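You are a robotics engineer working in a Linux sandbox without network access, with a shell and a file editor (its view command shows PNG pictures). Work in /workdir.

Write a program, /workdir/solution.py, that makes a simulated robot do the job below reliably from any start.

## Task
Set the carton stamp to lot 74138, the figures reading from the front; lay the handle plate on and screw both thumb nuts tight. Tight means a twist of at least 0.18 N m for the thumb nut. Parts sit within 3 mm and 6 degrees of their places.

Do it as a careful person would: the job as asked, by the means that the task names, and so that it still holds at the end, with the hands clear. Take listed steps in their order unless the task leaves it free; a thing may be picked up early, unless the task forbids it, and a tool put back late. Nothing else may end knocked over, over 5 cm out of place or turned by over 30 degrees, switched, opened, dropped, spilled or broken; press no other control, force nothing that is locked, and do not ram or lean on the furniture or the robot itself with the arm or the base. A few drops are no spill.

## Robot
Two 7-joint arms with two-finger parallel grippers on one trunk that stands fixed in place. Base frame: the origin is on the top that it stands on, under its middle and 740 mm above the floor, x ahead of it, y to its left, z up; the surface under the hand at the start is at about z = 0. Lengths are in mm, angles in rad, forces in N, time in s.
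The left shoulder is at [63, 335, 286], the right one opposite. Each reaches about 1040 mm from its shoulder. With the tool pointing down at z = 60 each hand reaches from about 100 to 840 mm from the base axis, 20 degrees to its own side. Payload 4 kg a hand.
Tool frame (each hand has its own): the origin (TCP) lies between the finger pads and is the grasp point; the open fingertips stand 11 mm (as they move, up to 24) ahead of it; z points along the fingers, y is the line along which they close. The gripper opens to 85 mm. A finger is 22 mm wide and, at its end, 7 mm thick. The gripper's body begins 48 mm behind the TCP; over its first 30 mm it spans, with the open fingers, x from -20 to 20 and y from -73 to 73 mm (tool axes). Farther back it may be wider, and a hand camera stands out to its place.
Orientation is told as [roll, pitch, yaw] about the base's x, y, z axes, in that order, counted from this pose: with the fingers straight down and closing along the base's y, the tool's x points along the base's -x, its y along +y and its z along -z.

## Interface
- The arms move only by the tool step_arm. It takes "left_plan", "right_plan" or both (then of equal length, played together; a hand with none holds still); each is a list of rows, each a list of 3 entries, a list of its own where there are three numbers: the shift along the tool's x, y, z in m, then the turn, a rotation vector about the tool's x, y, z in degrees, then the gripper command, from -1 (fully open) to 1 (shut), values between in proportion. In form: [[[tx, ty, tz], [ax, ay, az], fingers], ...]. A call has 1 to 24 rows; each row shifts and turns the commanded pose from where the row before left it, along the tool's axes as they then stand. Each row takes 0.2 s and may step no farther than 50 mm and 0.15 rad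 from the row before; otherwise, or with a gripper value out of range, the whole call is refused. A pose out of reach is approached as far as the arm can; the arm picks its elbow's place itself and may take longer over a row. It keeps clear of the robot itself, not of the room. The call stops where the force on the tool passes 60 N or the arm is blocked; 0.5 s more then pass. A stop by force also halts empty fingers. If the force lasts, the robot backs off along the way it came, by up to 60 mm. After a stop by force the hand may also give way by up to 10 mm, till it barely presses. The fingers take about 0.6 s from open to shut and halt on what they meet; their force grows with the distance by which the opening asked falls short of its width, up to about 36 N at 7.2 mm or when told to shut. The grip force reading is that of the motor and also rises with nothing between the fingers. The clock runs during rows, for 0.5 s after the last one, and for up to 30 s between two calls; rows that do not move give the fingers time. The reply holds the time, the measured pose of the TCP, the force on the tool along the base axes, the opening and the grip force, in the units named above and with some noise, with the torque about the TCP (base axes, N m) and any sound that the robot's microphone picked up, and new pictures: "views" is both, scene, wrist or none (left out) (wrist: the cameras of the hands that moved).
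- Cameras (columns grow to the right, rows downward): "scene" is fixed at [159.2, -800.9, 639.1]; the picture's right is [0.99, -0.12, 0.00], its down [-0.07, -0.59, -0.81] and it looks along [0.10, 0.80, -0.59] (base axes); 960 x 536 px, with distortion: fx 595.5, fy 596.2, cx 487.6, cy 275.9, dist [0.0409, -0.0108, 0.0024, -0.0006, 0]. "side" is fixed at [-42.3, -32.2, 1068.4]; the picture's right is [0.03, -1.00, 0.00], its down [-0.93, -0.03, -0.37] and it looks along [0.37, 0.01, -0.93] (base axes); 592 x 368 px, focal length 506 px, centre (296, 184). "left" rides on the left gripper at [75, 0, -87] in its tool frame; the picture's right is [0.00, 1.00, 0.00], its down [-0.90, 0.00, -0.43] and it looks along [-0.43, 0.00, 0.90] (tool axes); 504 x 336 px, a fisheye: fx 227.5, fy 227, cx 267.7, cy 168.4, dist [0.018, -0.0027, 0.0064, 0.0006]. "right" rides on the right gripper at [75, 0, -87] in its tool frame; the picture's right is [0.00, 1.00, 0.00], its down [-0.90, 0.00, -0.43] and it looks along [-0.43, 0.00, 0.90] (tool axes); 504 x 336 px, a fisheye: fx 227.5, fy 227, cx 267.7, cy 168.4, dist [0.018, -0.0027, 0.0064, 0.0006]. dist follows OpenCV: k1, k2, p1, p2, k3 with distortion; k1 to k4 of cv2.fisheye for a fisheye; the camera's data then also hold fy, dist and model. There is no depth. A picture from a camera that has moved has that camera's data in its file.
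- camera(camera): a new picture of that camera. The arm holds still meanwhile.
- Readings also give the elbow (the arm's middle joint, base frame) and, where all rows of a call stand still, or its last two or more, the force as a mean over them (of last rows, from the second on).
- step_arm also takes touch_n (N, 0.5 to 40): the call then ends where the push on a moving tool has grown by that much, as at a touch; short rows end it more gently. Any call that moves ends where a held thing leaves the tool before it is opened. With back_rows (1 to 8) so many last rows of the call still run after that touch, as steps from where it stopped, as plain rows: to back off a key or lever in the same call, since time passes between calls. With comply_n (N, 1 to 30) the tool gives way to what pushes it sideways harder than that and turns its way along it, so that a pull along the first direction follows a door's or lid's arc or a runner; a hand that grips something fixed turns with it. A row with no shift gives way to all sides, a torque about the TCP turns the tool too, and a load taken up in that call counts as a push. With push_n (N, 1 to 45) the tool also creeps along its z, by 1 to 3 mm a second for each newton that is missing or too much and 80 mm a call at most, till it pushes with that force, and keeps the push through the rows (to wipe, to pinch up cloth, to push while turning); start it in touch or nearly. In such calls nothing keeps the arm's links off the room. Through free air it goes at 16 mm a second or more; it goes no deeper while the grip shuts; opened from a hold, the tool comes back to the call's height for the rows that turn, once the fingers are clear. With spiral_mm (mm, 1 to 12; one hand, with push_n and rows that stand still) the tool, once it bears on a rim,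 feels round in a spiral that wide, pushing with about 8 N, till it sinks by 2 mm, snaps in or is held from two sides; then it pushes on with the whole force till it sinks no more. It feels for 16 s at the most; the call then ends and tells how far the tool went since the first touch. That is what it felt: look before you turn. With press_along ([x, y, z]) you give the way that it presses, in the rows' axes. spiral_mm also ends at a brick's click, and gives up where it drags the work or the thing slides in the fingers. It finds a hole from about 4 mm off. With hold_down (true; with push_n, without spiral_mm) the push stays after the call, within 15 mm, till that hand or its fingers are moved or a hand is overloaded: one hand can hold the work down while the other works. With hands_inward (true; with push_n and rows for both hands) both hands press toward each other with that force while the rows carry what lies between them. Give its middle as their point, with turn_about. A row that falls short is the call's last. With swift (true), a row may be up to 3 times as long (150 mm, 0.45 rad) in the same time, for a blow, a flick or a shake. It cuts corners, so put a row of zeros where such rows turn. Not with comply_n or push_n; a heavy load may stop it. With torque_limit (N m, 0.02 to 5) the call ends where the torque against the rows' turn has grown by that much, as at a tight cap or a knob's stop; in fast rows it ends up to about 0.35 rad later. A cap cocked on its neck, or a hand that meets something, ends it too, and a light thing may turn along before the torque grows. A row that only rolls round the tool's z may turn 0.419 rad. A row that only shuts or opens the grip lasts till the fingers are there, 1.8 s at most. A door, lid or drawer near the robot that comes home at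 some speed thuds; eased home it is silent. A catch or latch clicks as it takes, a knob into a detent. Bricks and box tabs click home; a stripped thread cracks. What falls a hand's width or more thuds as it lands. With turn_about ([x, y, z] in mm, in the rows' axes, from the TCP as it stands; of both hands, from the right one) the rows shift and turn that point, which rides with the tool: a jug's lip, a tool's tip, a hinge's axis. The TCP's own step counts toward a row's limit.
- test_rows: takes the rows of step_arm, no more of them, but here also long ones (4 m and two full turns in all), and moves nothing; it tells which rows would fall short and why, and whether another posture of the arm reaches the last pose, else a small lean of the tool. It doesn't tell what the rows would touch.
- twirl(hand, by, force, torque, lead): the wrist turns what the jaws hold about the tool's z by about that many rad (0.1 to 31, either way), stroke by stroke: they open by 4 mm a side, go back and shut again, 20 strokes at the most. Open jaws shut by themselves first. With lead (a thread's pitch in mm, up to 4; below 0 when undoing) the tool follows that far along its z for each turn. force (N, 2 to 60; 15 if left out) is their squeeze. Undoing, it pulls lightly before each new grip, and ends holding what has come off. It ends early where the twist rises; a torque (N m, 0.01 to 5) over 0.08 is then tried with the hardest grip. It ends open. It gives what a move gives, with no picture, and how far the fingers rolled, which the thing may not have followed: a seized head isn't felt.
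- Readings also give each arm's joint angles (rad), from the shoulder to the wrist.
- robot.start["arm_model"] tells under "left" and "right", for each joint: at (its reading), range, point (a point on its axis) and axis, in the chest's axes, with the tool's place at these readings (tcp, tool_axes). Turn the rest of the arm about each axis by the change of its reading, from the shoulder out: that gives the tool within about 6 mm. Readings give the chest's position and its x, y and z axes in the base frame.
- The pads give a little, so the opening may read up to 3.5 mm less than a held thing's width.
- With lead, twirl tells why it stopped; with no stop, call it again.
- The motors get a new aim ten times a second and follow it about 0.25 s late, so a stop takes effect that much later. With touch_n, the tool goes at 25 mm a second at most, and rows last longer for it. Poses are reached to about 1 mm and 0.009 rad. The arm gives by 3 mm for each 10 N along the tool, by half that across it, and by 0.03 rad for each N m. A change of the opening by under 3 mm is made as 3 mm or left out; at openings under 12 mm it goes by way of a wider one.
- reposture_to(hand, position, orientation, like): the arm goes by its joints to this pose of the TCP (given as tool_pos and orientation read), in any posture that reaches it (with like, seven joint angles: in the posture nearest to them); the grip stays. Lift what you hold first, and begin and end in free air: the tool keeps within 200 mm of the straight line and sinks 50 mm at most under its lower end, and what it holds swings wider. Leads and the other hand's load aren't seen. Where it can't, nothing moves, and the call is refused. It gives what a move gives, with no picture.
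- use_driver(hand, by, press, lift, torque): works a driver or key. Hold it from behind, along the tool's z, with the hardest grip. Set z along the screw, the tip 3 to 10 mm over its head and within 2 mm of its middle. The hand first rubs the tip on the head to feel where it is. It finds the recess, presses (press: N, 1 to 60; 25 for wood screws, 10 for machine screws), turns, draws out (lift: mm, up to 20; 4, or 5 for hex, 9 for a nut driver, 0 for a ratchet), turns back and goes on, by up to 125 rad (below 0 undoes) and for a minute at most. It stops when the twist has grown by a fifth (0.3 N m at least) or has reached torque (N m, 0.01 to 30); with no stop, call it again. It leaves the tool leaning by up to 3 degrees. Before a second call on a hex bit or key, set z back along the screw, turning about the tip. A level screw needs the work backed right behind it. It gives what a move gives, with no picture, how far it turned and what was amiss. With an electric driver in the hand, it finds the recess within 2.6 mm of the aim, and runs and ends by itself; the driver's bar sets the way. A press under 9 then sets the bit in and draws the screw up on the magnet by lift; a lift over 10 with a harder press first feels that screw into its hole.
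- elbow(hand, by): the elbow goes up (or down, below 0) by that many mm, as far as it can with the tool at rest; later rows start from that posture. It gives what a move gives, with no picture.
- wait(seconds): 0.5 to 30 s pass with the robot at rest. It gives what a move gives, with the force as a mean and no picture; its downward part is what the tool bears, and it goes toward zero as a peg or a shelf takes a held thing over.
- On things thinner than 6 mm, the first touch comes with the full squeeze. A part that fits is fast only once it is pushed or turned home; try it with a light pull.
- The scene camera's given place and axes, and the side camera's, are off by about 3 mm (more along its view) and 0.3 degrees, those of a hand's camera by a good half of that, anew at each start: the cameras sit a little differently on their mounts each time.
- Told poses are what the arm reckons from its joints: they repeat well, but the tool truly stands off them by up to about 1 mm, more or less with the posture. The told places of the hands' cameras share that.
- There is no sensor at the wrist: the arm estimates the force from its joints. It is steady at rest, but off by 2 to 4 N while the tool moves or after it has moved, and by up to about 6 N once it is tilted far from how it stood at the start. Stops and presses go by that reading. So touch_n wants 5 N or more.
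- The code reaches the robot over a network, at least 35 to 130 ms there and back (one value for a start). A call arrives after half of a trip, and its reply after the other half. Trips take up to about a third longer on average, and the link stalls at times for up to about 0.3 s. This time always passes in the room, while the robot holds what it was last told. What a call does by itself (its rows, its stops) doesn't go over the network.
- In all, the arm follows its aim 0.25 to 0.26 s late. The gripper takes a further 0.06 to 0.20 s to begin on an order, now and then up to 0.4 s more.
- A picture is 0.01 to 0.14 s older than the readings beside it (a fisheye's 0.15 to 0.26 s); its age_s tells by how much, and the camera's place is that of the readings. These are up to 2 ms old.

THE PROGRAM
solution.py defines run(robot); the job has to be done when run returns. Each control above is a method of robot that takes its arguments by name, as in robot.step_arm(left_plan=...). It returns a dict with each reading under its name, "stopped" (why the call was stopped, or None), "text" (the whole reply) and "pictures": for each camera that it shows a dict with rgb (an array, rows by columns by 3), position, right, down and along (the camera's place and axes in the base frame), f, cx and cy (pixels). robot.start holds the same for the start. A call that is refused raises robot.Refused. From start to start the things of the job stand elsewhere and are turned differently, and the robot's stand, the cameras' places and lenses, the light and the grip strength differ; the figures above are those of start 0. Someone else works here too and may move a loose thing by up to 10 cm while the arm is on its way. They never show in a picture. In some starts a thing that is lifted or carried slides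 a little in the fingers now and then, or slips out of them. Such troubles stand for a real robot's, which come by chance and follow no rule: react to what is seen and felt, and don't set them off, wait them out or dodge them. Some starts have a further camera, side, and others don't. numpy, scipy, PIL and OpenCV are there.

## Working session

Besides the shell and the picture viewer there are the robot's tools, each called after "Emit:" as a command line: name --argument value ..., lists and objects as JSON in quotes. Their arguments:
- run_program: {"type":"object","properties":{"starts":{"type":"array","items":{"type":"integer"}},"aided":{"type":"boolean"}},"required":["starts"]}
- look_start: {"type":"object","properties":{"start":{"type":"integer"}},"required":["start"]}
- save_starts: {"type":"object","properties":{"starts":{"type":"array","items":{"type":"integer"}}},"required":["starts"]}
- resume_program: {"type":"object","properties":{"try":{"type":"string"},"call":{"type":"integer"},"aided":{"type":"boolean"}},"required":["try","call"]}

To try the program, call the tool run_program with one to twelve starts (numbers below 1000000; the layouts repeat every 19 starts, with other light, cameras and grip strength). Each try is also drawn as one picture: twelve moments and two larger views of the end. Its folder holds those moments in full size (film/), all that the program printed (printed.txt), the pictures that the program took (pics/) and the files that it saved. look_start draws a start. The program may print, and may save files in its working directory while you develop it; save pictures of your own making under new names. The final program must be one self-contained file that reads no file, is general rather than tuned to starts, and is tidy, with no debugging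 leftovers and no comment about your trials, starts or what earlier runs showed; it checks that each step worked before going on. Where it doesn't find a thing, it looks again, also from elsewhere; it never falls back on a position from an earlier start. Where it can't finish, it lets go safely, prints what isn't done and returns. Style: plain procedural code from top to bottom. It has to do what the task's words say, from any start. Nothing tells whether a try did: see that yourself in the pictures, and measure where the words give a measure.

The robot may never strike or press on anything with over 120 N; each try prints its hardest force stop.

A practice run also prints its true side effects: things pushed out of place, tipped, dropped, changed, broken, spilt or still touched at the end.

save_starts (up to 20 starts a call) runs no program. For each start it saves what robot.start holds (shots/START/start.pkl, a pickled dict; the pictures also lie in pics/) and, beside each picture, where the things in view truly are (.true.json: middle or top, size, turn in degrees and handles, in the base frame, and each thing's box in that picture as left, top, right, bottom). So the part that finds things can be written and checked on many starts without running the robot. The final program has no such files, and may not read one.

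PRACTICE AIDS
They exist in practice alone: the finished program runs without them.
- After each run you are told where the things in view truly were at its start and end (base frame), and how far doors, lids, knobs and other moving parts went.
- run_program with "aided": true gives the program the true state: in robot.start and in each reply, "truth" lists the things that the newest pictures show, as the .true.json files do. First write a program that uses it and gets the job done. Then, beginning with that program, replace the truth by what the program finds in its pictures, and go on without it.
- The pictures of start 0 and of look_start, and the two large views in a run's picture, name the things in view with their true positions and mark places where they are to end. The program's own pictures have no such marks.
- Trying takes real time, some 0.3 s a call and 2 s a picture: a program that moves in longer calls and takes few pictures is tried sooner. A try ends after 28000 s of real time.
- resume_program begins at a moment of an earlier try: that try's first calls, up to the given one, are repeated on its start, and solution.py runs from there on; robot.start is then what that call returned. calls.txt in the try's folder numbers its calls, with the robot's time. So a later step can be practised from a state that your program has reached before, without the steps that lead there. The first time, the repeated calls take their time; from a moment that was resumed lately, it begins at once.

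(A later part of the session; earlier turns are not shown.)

```bash
cd /workdir && ls -la . dev runs && wc -l dev/*.py
```

```text
.:
total 18276
drwxr-xr-x  7 agent agent    4096 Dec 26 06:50 .
drwxr-xr-x 22 root  root     4096 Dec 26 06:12 ..
drwxr-xr-x  2 agent agent    4096 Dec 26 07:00 dev
-rw-r--r--  1 agent agent     692 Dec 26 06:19 mk.py
drwxr-xr-x  2 agent agent    4096 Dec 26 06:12 pics
drwxr-xr-x 20 agent agent    4096 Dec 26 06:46 runs
drwxr-xr-x 21 agent agent    4096 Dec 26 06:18 shots
-rw-r--r--  1 agent agent     766 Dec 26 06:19 show_truth.py
-rw-r--r--  1 agent agent   28841 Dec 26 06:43 solution.py
drwxr-xr-x  3 agent agent    4096 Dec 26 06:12 start0
-rw-r--r--  1 agent agent     553 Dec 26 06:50 t.py
-rw-r--r--  1 agent agent    1190 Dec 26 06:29 t2.py
-rw-r--r--  1 agent agent  620697 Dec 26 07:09 v1.png
-rw-r--r--  1 agent agent  140335 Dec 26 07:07 v2.png
-rw-r--r--  1 agent agent 3267563 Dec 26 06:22 v3.png
-rw-r--r--  1 agent agent 3139366 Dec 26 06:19 v_side0.png
-rw-r--r--  1 agent agent 2876857 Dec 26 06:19 v_side1.png
-rw-r--r--  1 agent agent 3108534 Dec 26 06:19 v_side2.png
-rw-r--r--  1 agent agent 3116567 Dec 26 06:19 v_side3.png
-rw-r--r--  1 agent agent 2348844 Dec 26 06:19 v_side4.png

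dev:
total 104
drwxr-xr-x 2 agent agent  4096 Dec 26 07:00 .
drwxr-xr-x 7 agent agent  4096 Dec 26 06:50 ..
-rw-r--r-- 1 agent agent  1845 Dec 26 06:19 base.py
-rw-r--r-- 1 agent agent  1728 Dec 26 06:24 cam.py
-rw-r--r-- 1 agent agent  2101 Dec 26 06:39 collect.py
-rw-r--r-- 1 agent agent  1291 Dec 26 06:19 e1.py
-rw-r--r-- 1 agent agent  2001 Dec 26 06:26 e2.py
-rw-r--r-- 1 agent agent  2563 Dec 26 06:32 e3.py
-rw-r--r-- 1 agent agent  2329 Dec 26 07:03 harness.py
-rw-r--r-- 1 agent agent   742 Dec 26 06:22 mont.py
-rw-r--r-- 1 agent agent  3401 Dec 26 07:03 off.py
-rw-r--r-- 1 agent agent 20360 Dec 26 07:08 p1_motion.py
-rw-r--r-- 1 agent agent  8700 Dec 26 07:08 p2_camera.py
-rw-r--r-- 1 agent agent 11638 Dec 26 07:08 p3_shapes.py
-rw-r--r-- 1 agent agent 16001 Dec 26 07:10 p4_things.py

runs:
total 80
drwxr-xr-x 20 agent agent 4096 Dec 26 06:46 .
drwxr-xr-x  7 agent agent 4096 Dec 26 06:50 ..
drwxr-xr-x  4 agent agent 4096 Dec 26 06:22 002_start0
drwxr-xr-x  4 agent agent 4096 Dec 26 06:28 003_start0
drwxr-xr-x  4 agent agent 4096 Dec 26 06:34 004_start0
drwxr-xr-x  4 agent agent 4096 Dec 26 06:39 005_start0
drwxr-xr-x  4 agent agent 4096 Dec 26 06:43 006_start0
drwxr-xr-x  4 agent agent 4096 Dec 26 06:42 006_start2
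drwxr-xr-x  4 agent agent 4096 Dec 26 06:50 007_start1
drwxr-xr-x  4 agent agent 4096 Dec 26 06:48 007_start10
drwxr-xr-x  4 agent agent 4096 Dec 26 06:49 007_start11
drwxr-xr-x  4 agent agent 4096 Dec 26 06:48 007_start12
drwxr-xr-x  4 agent agent 4096 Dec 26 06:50 007_start14
drwxr-xr-x  4 agent agent 4096 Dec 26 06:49 007_start15
drwxr-xr-x  4 agent agent 4096 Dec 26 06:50 007_start3
drwxr-xr-x  4 agent agent 4096 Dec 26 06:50 007_start4
drwxr-xr-x  4 agent agent 4096 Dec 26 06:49 007_start5
drwxr-xr-x  4 agent agent 4096 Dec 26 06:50 007_start6
drwxr-xr-x  4 agent agent 4096 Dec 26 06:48 007_start7
drwxr-xr-x  4 agent agent 4096 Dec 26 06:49 007_start9
   42 dev/base.py
   33 dev/cam.py
   33 dev/collect.py
   26 dev/e1.py
   41 dev/e2.py
   44 dev/e3.py
   44 dev/harness.py
   14 dev/mont.py
   64 dev/off.py
  473 dev/p1_motion.py
  161 dev/p2_camera.py
  206 dev/p3_shapes.py
  254 dev/p4_things.py
 1435 total
```

```bash
cd /workdir && cat dev/p1_motion.py
```

```text
"""Set the carton stamp to its lot number, lay the handle plate on and tighten both thumb nuts.

Lengths are in mm and angles in rad. A pose is a 4 x 4 matrix in the robot's base frame.
"""
import itertools

import cv2
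import numpy as np
from scipy import ndimage
from scipy.spatial import ConvexHull
from scipy.spatial.transform import Rotation

LOT = "74138"
HANDS = ("left", "right")
OTHER = {"left": "right", "right": "left"}
X, Y, Z = np.eye(3)
DOWN = np.diag([-1.0, 1.0, -1.0])
FULL_GAP = 85.0
REST = {"left": [0, -0.25, 0, 0.9, 0, 1.2, -1.0], "right": [0, -0.25, 0, 0.9, 0, 1.2, 1.0]}

state = {}  # the robot, its newest readings, and per hand: arm model, aim, finger order, camera mount
world = {}  # what has been seen: fixed furniture as boxes, and the loose things


class Trouble(Exception):
    """A step did not work; the caller looks again and tries anew."""


# ---------------------------------------------------------------- geometry

def unit(v):
    return v / (np.linalg.norm(v, axis=-1, keepdims=True) + 1e-12)


def rot(vector):
    """Rotation matrices of rotation vectors."""
    vector = np.array(vector, float)
    return Rotation.from_rotvec(vector.reshape(-1, 3)).as_matrix().reshape(vector.shape + (3,))


def rotvec(matrix):
    """Rotation vectors of rotation matrices."""
    return Rotation.from_matrix(matrix.reshape(-1, 3, 3)).as_rotvec().reshape(matrix.shape[:-1])


def about(axis, angle):
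    return rot(np.multiply.outer(angle, axis))


def pose(turn=np.eye(3), place=(0, 0, 0)):
    turn, place = np.asarray(turn), np.asarray(place, float)
    result = np.zeros(np.broadcast_shapes(turn.shape[:-2], place.shape[:-1]) + (4, 4))
    result[..., :3, :3], result[..., :3, 3], result[..., 3, 3] = turn, place, 1
    return result


def shift(*place):
    return pose(place=place)


def inverse(frame):
    return np.linalg.inv(frame)


def carry(frame, points):
    """Points given in a frame (or in each of many frames), in the frame's parent."""
    return np.asarray(points, float) @ np.swapaxes(frame[..., :3, :3], -1, -2) + frame[..., None, :3, 3]


def spot(frame, point):
    return frame[..., :3, :3] @ np.asarray(point, float) + frame[..., :3, 3]


def heading(vector):
    return np.arctan2(vector[..., 1], vector[..., 0])


def lean(frame):
    """Angle between a frame's z and the vertical."""
    return np.arccos(np.clip(frame[..., 2, 2], -1, 1))


def apart(a, b):
    """Distance and angle between two poses."""
    turn = b[..., :3, :3] @ np.swapaxes(a[..., :3, :3], -1, -2)
    angle = np.arccos(np.clip((np.trace(turn, axis1=-2, axis2=-1) - 1) / 2, -1, 1))
    return np.linalg.norm(b[..., :3, 3] - a[..., :3, 3], axis=-1), angle


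def glide(a, b, steps, long_way=False):
    """Poses on a straight way from a (left out) to b, turning about the vertical and tilting evenly."""
    turn = b[:3, :3] @ a[:3, :3].T
    quaternion = Rotation.from_matrix(turn).as_quat(canonical=True)
    twist = 2 * np.arctan2(quaternion[2], quaternion[3])
    tilt = rotvec(about(Z, -twist) @ turn)
    if long_way:
        twist -= 2 * np.pi * np.sign(twist)
    share = np.arange(1, steps + 1) / steps
    return pose(about(Z, share * twist) @ about(tilt, share) @ a[:3, :3],
                a[:3, 3] + np.outer(share, b[:3, 3] - a[:3, 3]))


def lifted(frame, height):
    """The pose, raised to that height if it is lower."""
    return shift(0, 0, max(0.0, height - frame[2, 3])) @ frame


# ---------------------------------------------------------------- arm kinematics

def arm_model(start, hand):
    told = start["arm_model"][hand]
    chest = pose(np.array(start["chest axes"]).T, start["chest position"])
    axes, points = unit(np.array(told["axis"]) @ chest[:3, :3].T), carry(chest, told["point"])
    twists = np.zeros((7, 4, 4))
    twists[:, :3, :3] = np.cross(np.eye(3), axes[:, None])
    twists[:, :3, 3] = np.cross(points, axes)
    tool = chest @ pose(rot(rotvec(np.array(told["tool_axes"]).T)), told["tcp"])
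    return dict(at=np.array(told["at"]), range=np.array(told["range"]), axes=axes, points=points,
                twists=twists, tool=tool)


def forward(hand, joints):
    """Tool poses, joint axes and joint points for rows of joint angles."""
    arm = state[hand]["arm"]
    change = (np.atleast_2d(joints) - arm["at"])[..., None, None]
    frame, axes, points = np.tile(np.eye(4), (len(change), 1, 1)), [], []
    for i, twist in enumerate(arm["twists"]):
        axes.append(frame[:, :3, :3] @ arm["axes"][i])
        points.append(spot(frame, arm["points"][i]))
        frame = frame @ (np.eye(4) + np.sin(change[:, i]) * twist + (1 - np.cos(change[:, i])) * twist @ twist)
    return frame @ arm["tool"], np.stack(axes, 1), np.stack(points, 1)


def converge(hand, joints, goals, rounds):
    """Move rows of joint angles toward their goal poses by the smallest steps, as the arm does."""
    for _ in range(rounds):
        tool, axes, points = forward(hand, joints)
        turn = goals[:, :3, :3] @ np.swapaxes(tool[:, :3, :3], 1, 2)
        error = np.hstack([(goals - tool)[:, :3, 3] / 1000, (turn - np.swapaxes(turn, 1, 2))[:, [2, 0, 1], [1, 2, 0]] / 2])
        rates = np.concatenate([np.cross(axes, tool[:, None, :3, 3] - points) / 1000, axes], 2)
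        step = rates @ np.linalg.solve(np.swapaxes(rates, 1, 2) @ rates + 1e-5 * np.eye(6), error[..., None])
        joints = joints + np.clip(step[..., 0], -0.5, 0.5)
    return joints


def euler_zyz(turn, branch):
    first = np.arctan2(branch * turn[:, 1, 2], branch * turn[:, 0, 2])
    second = branch * np.arccos(np.clip(turn[:, 2, 2], -1, 1))
    return np.stack([first, second, np.arctan2(branch * turn[:, 2, 1], -branch * turn[:, 2, 0])], 1)


def wrist_span(hand, goals):
    """The way from the shoulder to the wrist for tool poses, and the lengths of upper arm and forearm."""
    tool, _, points = forward(hand, np.zeros(7))
    shoulder, elbow, wrist = points[0, [1, 3, 5]]
    span = goals[..., :3, 3] - goals[..., :3, 2] * (tool[0, 2, 3] - wrist[2]) - shoulder
    return span, elbow[2] - shoulder[2], wrist[2] - elbow[2]


def in_reach(hand, goals):
    """A quick test that the elbow need be neither folded up nor stretched out."""
    span, upper, fore = wrist_span(hand, goals)
    length = np.linalg.norm(span, axis=-1)
    bend = np.arccos(np.clip((length ** 2 - upper ** 2 - fore ** 2) / (2 * upper * fore), -1, 1))
    return (bend > 0.4) & (bend < state[hand]["arm"]["range"][3, 1] - 0.04)


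def postures(hand, goals):
    """Several elbow-up postures for each of the tool poses: an array of goals x postures x 7."""
    straight, axes, _ = forward(hand, np.zeros(7))
    signs = np.sign(axes[0].sum(1))
    span, upper, fore = wrist_span(hand, goals)
    length = np.linalg.norm(span, axis=1)
    bend = np.arccos(np.clip((length ** 2 - upper ** 2 - fore ** 2) / (2 * upper * fore), -0.95, 0.99))
    rise = np.arctan2(fore * np.sin(bend), upper + fore * np.cos(bend))
    plane = about(Z, heading(span)) @ about(Y, np.arccos(span[:, 2] / length) - rise)
    found = []
    for swivel, branch in itertools.product((0.02, -0.35, 0.35), (1, -1)):
        shoulder = rot(unit(span) * swivel) @ plane
        one, two = euler_zyz(shoulder, 1), euler_zyz(shoulder, -1)
        first = np.where((np.abs(one).sum(1) < np.abs(two).sum(1))[:, None], one, two)
        wrist = np.swapaxes(shoulder @ about(Y, bend), 1, 2) @ goals[:, :3, :3] @ straight[0, :3, :3].T
        found.append(np.column_stack([first, bend, euler_zyz(wrist, branch)]) * signs)
    joints = converge(hand, np.stack(found, 1).reshape(-1, 7), np.repeat(goals, len(found), 0), 4)
    return ((joints + np.pi) % (2 * np.pi) - np.pi).reshape(len(goals), -1, 7)


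def trace(hand, joints, paths):
    """Follow each path from its row of joint angles: how far the joints stay from their ends, and the last angles."""
    low, high = state[hand]["arm"]["range"].T
    boxes = fixed_boxes(hand)
    margin, bones = np.full(len(joints), 0.5), []
    for goals in np.swapaxes(paths, 0, 1):
        before, joints = joints, converge(hand, joints, goals, 2)
        tool, _, points = forward(hand, joints)
        distance, angle = apart(tool, goals)
        margin = np.minimum(margin, np.minimum(joints - low, high - joints).min(1))
        margin[(distance > 2) | (angle > 0.02) | (np.abs(joints - before).max(1) > 0.9)] = -1
        bones.append(arm_spheres(points)[:, 3:])
    margin[clearance(np.stack(bones, 1), boxes).min(1) < 10] = -1
    return margin, joints


# ---------------------------------------------------------------- keeping clear

def box(frame, centre, size):
    return frame @ shift(*centre), np.array(size, float) / 2


def box_distance(points, frame, half):
    beyond = np.abs((points - frame[:3, 3]) @ frame[:3, :3]) - half
    return np.linalg.norm(np.maximum(beyond, 0), axis=-1) + np.minimum(beyond.max(-1), 0)


def clearance(spheres, boxes):
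    """For sets of spheres (x, y, z, radius), the least gap to the table and the boxes, counted up to 30 mm."""
    flat = spheres.reshape(-1, 4)
    gaps = np.minimum(flat[:, 2] - flat[:, 3], 30.0)
    x, y, z, reach = np.ascontiguousarray(flat.T) + np.array([[0], [0], [0], [30.0]])
    for frame, half in boxes:
        extent = np.abs(frame[:3, :3]) @ half
        near = np.flatnonzero((z - reach < frame[2, 3] + extent[2]) & (np.abs(y - frame[1, 3]) - reach < extent[1]))
        near = near[np.abs(x[near] - frame[0, 3]) - reach[near] < extent[0]]
        gaps[near] = np.minimum(gaps[near], box_distance(flat[near, :3], frame, half) - flat[near, 3])
    return gaps.reshape(spheres.shape[:-1]).min(-1)


def moved_spheres(frames, spheres):
    points = carry(frames, spheres[:, :3])
    return np.concatenate([points, np.broadcast_to(spheres[:, 3:], points.shape[:-1] + (1,))], -1)


def fingertip(gap):
    """How far the fingertips stand ahead of the TCP at that opening."""
    return np.sqrt(57.2 ** 2 - (gap / 2 - 4.9) ** 2) - 32.3


def hand_spheres(gap):
    """The hand and wrist as spheres in the tool frame; all but the fingers have some room to spare."""
    tip, pad = fingertip(gap), gap / 2
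    knee, hip = np.array([pad + 19, tip - 47]), np.array([66 + gap / 20, -57 - gap / 3])
    half = [(x, pad + y, tip - z, 0) for x in (-11, -4, 4, 11) for y, z in ((0, 0), (7, 0), (13, 6))]
    half += [(x, pad + y, tip - z, 0) for x in (-11, 11) for y in (0, 13) for z in (9, 18, 27, 36)]
    half += [(x, *(knee + share * (hip - knee)), 14) for x in (-8, 8) for share in (0, 0.33, 0.67, 1)]
    half += [(x, pad + 6, tip - 47, 9) for x in (-12, 12)]
    half += [(0, 12, -68, 22), (0, 26, -85, 24), (-43, 9, -90, 18), (-43, 9, -108, 18), (78, 6, -90, 24),
             (58, 28, -152, 28)]
    spheres = half + [(x, -y, z, r) for x, y, z, r in half]
    spheres += [(52, 0, -108, 16), (62, 0, -152, 28), (0, 0, -118, 48), (0, 0, -155, 50), (0, 0, -200, 54),
                (0, 0, -255, 56), (0, 0, -310, 60)]
    return np.array(spheres, float)


def arm_spheres(points):
    """Spheres along upper arm and forearm, from the points of the joints."""
    shares = np.array([0.0, 0.33, 0.67])[:, None]
    bones = [points[:, None, a] + shares * (points[:, None, b] - points[:, None, a]) for a, b in ((1, 3), (3, 5))]
    centres = np.concatenate(bones + [points[:, None, 5]], 1)
    return np.concatenate([centres, np.full(centres.shape[:2] + (1,), 58.0)], 2)


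def bar(a, b, width):
    """A box along the line from a to b."""
    along = unit(b - a)
    side = unit(np.cross(along, [0.01, 1, 0.02]))
    return box(pose(np.column_stack([side, np.cross(along, side), along]), (a + b) / 2), (0, 0, 0),
               (width, width, np.linalg.norm(b - a)))


def stand_boxes():
    return [box(np.eye(4), (-10, 0, 55), (190, 100, 110)), bar(100 * Z, np.array([-160.0, 0, 700]), 70)]


def arm_boxes(hand):
    """The column, upper arm, forearm and hand of an arm as it stands."""
    tool, _, points = forward(hand, joints_of(hand))
    chain = [points[0, 0] * [1, 1, 0], points[0, 1] + 50 * Z, points[0, 3], points[0, 5], tool[0, :3, 3]]
    return [bar(a, b, 104) for a, b in zip(chain, chain[1:])]


def fixed_boxes(hand):
    """The tall things that the whole arm has to keep off: walls, leaflet, the stand and the other arm."""
    return world["tall"] + stand_boxes() + arm_boxes(OTHER[hand])


def obstacles(hand, but=()):
    """Everything that a hand has to keep off, as boxes."""
    shoulder = state[hand]["arm"]["points"][0]
    return fixed_boxes(hand) + [bar(shoulder * [1, 1, 0], shoulder + 190 * Z, 100)] + boxes_of(but)


def hand_clearance(frames, gap, boxes):
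    return clearance(moved_spheres(frames, hand_spheres(gap)), boxes)


# ---------------------------------------------------------------- moving

def joints_of(hand):
    return np.array(state["readings"][hand + "_joint angles"])


def tool_of(hand):
    readings = state["readings"]
    return pose(Rotation.from_euler("xyz", readings[hand + "_orientation"]).as_matrix() @ DOWN, readings[hand + "_tool_pos"])


def gap_of(hand):
    return state["readings"][hand + "_finger_gap"]


def note(hand, reply, aim=None):
    """Keep a reply's readings, and the pose that the hand is now told to hold."""
    state["readings"] = reply
    state[hand]["aim"] = tool_of(hand)
    if aim is not None and not reply["stopped"]:
        distance, angle = apart(aim, tool_of(hand))
        if distance < 4 and angle < 0.04:
            state[hand]["aim"] = aim
    return reply


def rows_along(hand, path, stride):
    """Rows of step_arm that lead through the poses, and the pose after each row."""
    rows, reached, here = [], [], state[hand]["aim"]
    for goal in path:
        distance, angle = apart(here, goal)
        for there in glide(here, goal, max(1, int(np.ceil(max(distance / stride, angle / 0.14))))):
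            step = inverse(here) @ there
            rows.append([(step[:3, 3] / 1000).tolist(), np.degrees(rotvec(step[:3, :3])).tolist(), state[hand]["grip"]])
            reached.append(there)
            here = there
    return rows, reached


def follow(hand, path, stride=45.0, **options):
    """Lead the tool through the poses; returns why it stopped early, or None."""
    rows, reached = rows_along(hand, path, stride)
    for first in range(0, len(rows), 24):
        reply = state["robot"].step_arm(**{hand + "_plan": rows[first:first + 24]}, **options)
        if note(hand, reply, reached[first:first + 24][-1])["stopped"]:
            return reply["stopped"]
    return None


def move(hand, path, stride=45.0):
    """Lead the tool through free air."""
    stopped = follow(hand, path, stride)
    if stopped or apart(tool_of(hand), path[-1])[0] > 5:
        raise Trouble(f"the {hand} hand did not get where it was sent ({stopped})")


def set_gap(hand, gap):
    """Order an opening of the fingers; it is made with the next move."""
    state[hand]["grip"] = float(np.clip(1 - 2 * gap / FULL_GAP, -1, 1))


def fingers(hand, gap):
    set_gap(hand, gap)
    follow(hand, [state[hand]["aim"]])


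def reachable(hand, path):
    """Ask the robot whether it can follow the poses from where it stands."""
    rows, here = [], state[hand]["aim"]
    for there in path[np.unique(np.linspace(0, len(path) - 1, 24).round().astype(int))]:
        step = inverse(here) @ there
        rows.append([(step[:3, 3] / 1000).tolist(), np.degrees(rotvec(step[:3, :3])).tolist(), state[hand]["grip"]])
        here = there
    return "fall short" not in state["robot"].test_rows(**{hand + "_plan": rows})["text"]


def route(corners, long_way=False, stride=45.0):
    """Closely spaced poses through the corners, the first left out."""
    legs = []
    for a, b in zip(corners, corners[1:]):
        distance, angle = apart(a, b)
        turning = long_way and angle > 0.8
        steps = int(np.ceil(max(distance / stride, (2 * np.pi - angle if turning else angle) / 0.13)))
        legs += list(glide(a, b, steps, turning)) if distance > 0.01 or angle > 1e-4 else []
    return np.array(legs or [corners[-1]])


def swing_is_clear(hand, start, end):
    """Whether the arm keeps well off everything when its joints go straight from one posture to another."""
    tools, _, points = forward(hand, np.linspace(start, end, 40))
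    gaps = hand_clearance(tools, FULL_GAP, obstacles(hand))
    return gaps.min() > 20 and tools[:, 2, 3].min() > 130 and clearance(arm_spheres(points)[:, 3:], fixed_boxes(hand)).min() > 15


def swing(hand, joints):
    goal = forward(hand, joints)[0][0]
    angles = Rotation.from_matrix(goal[:3, :3] @ DOWN).as_euler("xyz")
    try:
        reply = state["robot"].reposture_to(hand=hand, position=goal[:3, 3].tolist(), orientation=angles.tolist(),
                                            like=[float(angle) for angle in joints])
    except state["robot"].Refused:
        return False
    return not note(hand, reply, goal)["stopped"]


def raised(hand, joints, height):
    """The posture after the tool has gone straight up to that height, with the way there; None if it cannot."""
    here = forward(hand, joints)[0][0]
    path = route([here, lifted(here, height)])
    margin, after = trace(hand, joints[None], path[None])
    return (after[0], path) if margin[0] > 0.01 else None


def repose(hand, joints):
    """Take another posture by way of the free air above the table."""
    for height, detour in itertools.product((170, 240, 330), (False, True)):
        start, end = raised(hand, joints_of(hand), height), raised(hand, joints, height)
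        if start is None or end is None:
            continue
        stops = [start[0], end[0]]
        if detour:
            stops.insert(1, np.r_[0, 0.1, 0, 1.45, 0, 1.3, (start[0][6] + end[0][6]) / 2])
        if all(swing_is_clear(hand, a, b) for a, b in zip(stops, stops[1:])):
            if tool_of(hand)[2, 3] < height - 5:
                move(hand, start[1])
            if all(swing(hand, stop) for stop in stops[1:]):
                return
    raise Trouble(f"the {hand} arm finds no way to another posture")


def rest(hand):
    """Fold an idle arm up high, out of the other one's way."""
    if np.abs(joints_of(hand) - REST[hand])[:6].max() > 0.2:
        repose(hand, np.r_[REST[hand][:6], np.clip(joints_of(hand)[6], -2, 2)])


def go(hand, path, joints):
    """Bring the empty hand to the first pose of a path, in a posture from which the whole path can be followed."""
    here, boxes, gap = state[hand]["aim"], obstacles(hand), max(gap_of(hand), (1 - state[hand]["grip"]) * FULL_GAP / 2)
    least = min(12.0, hand_clearance(np.array([here, path[0]]), gap, boxes).min() - 1)
    if here[2, 3] < 600:
        for long_way, height in itertools.product((False, True), (0, 110, 160, 230, 320)):
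            way = route([here, lifted(here, height), lifted(path[0], height), path[0]], long_way)
            if hand_clearance(way, gap, boxes).min() < least:
                continue
            whole = np.concatenate([way, path[1:]])
            if trace(hand, joints_of(hand)[None], whole[None])[0][0] > 0.04 and reachable(hand, whole):
                return move(hand, way)
    repose(hand, joints)
    way = route([state[hand]["aim"], path[0]])
    if not reachable(hand, np.concatenate([way, path[1:]])):
        raise Trouble(f"the {hand} arm cannot follow its path")
    move(hand, way)


def best_path(hand, paths, costs):
    """Of equally long paths, the cheapest that the arm can follow: its cost, its index and a posture to begin in."""
    joints = postures(hand, paths[:, 0])
    count = joints.shape[1]
    margin = trace(hand, joints.reshape(-1, 7), np.repeat(paths, count, 0))[0].reshape(-1, count)
    effort = np.abs(joints - joints_of(hand))[..., [0, 2, 4, 6]].max(2) * 0.3 + 0.1 * np.abs(joints[..., [2, 4]]).sum(2)
    total = np.where(margin > 0.05, np.asarray(costs)[:, None] + effort + 4 * np.maximum(0.25 - margin, 0), np.inf)
    index, variant = np.unravel_index(total.argmin(), total.shape)
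    return total[index, variant], index, joints[index, variant]


def resting_cost(hand):
    """What it costs to bring an arm down from its rest."""
    return 1.5 * (tool_of(hand)[2, 3] > 600)


def begin(robot):
    state.update(robot=robot, readings=robot.start)
    world.update(tall=[], low=[], things=[])
    for hand in HANDS:
        state[hand] = dict(arm=arm_model(robot.start, hand), aim=tool_of(hand), grip=-1.0, mount=NOMINAL_MOUNT)
```

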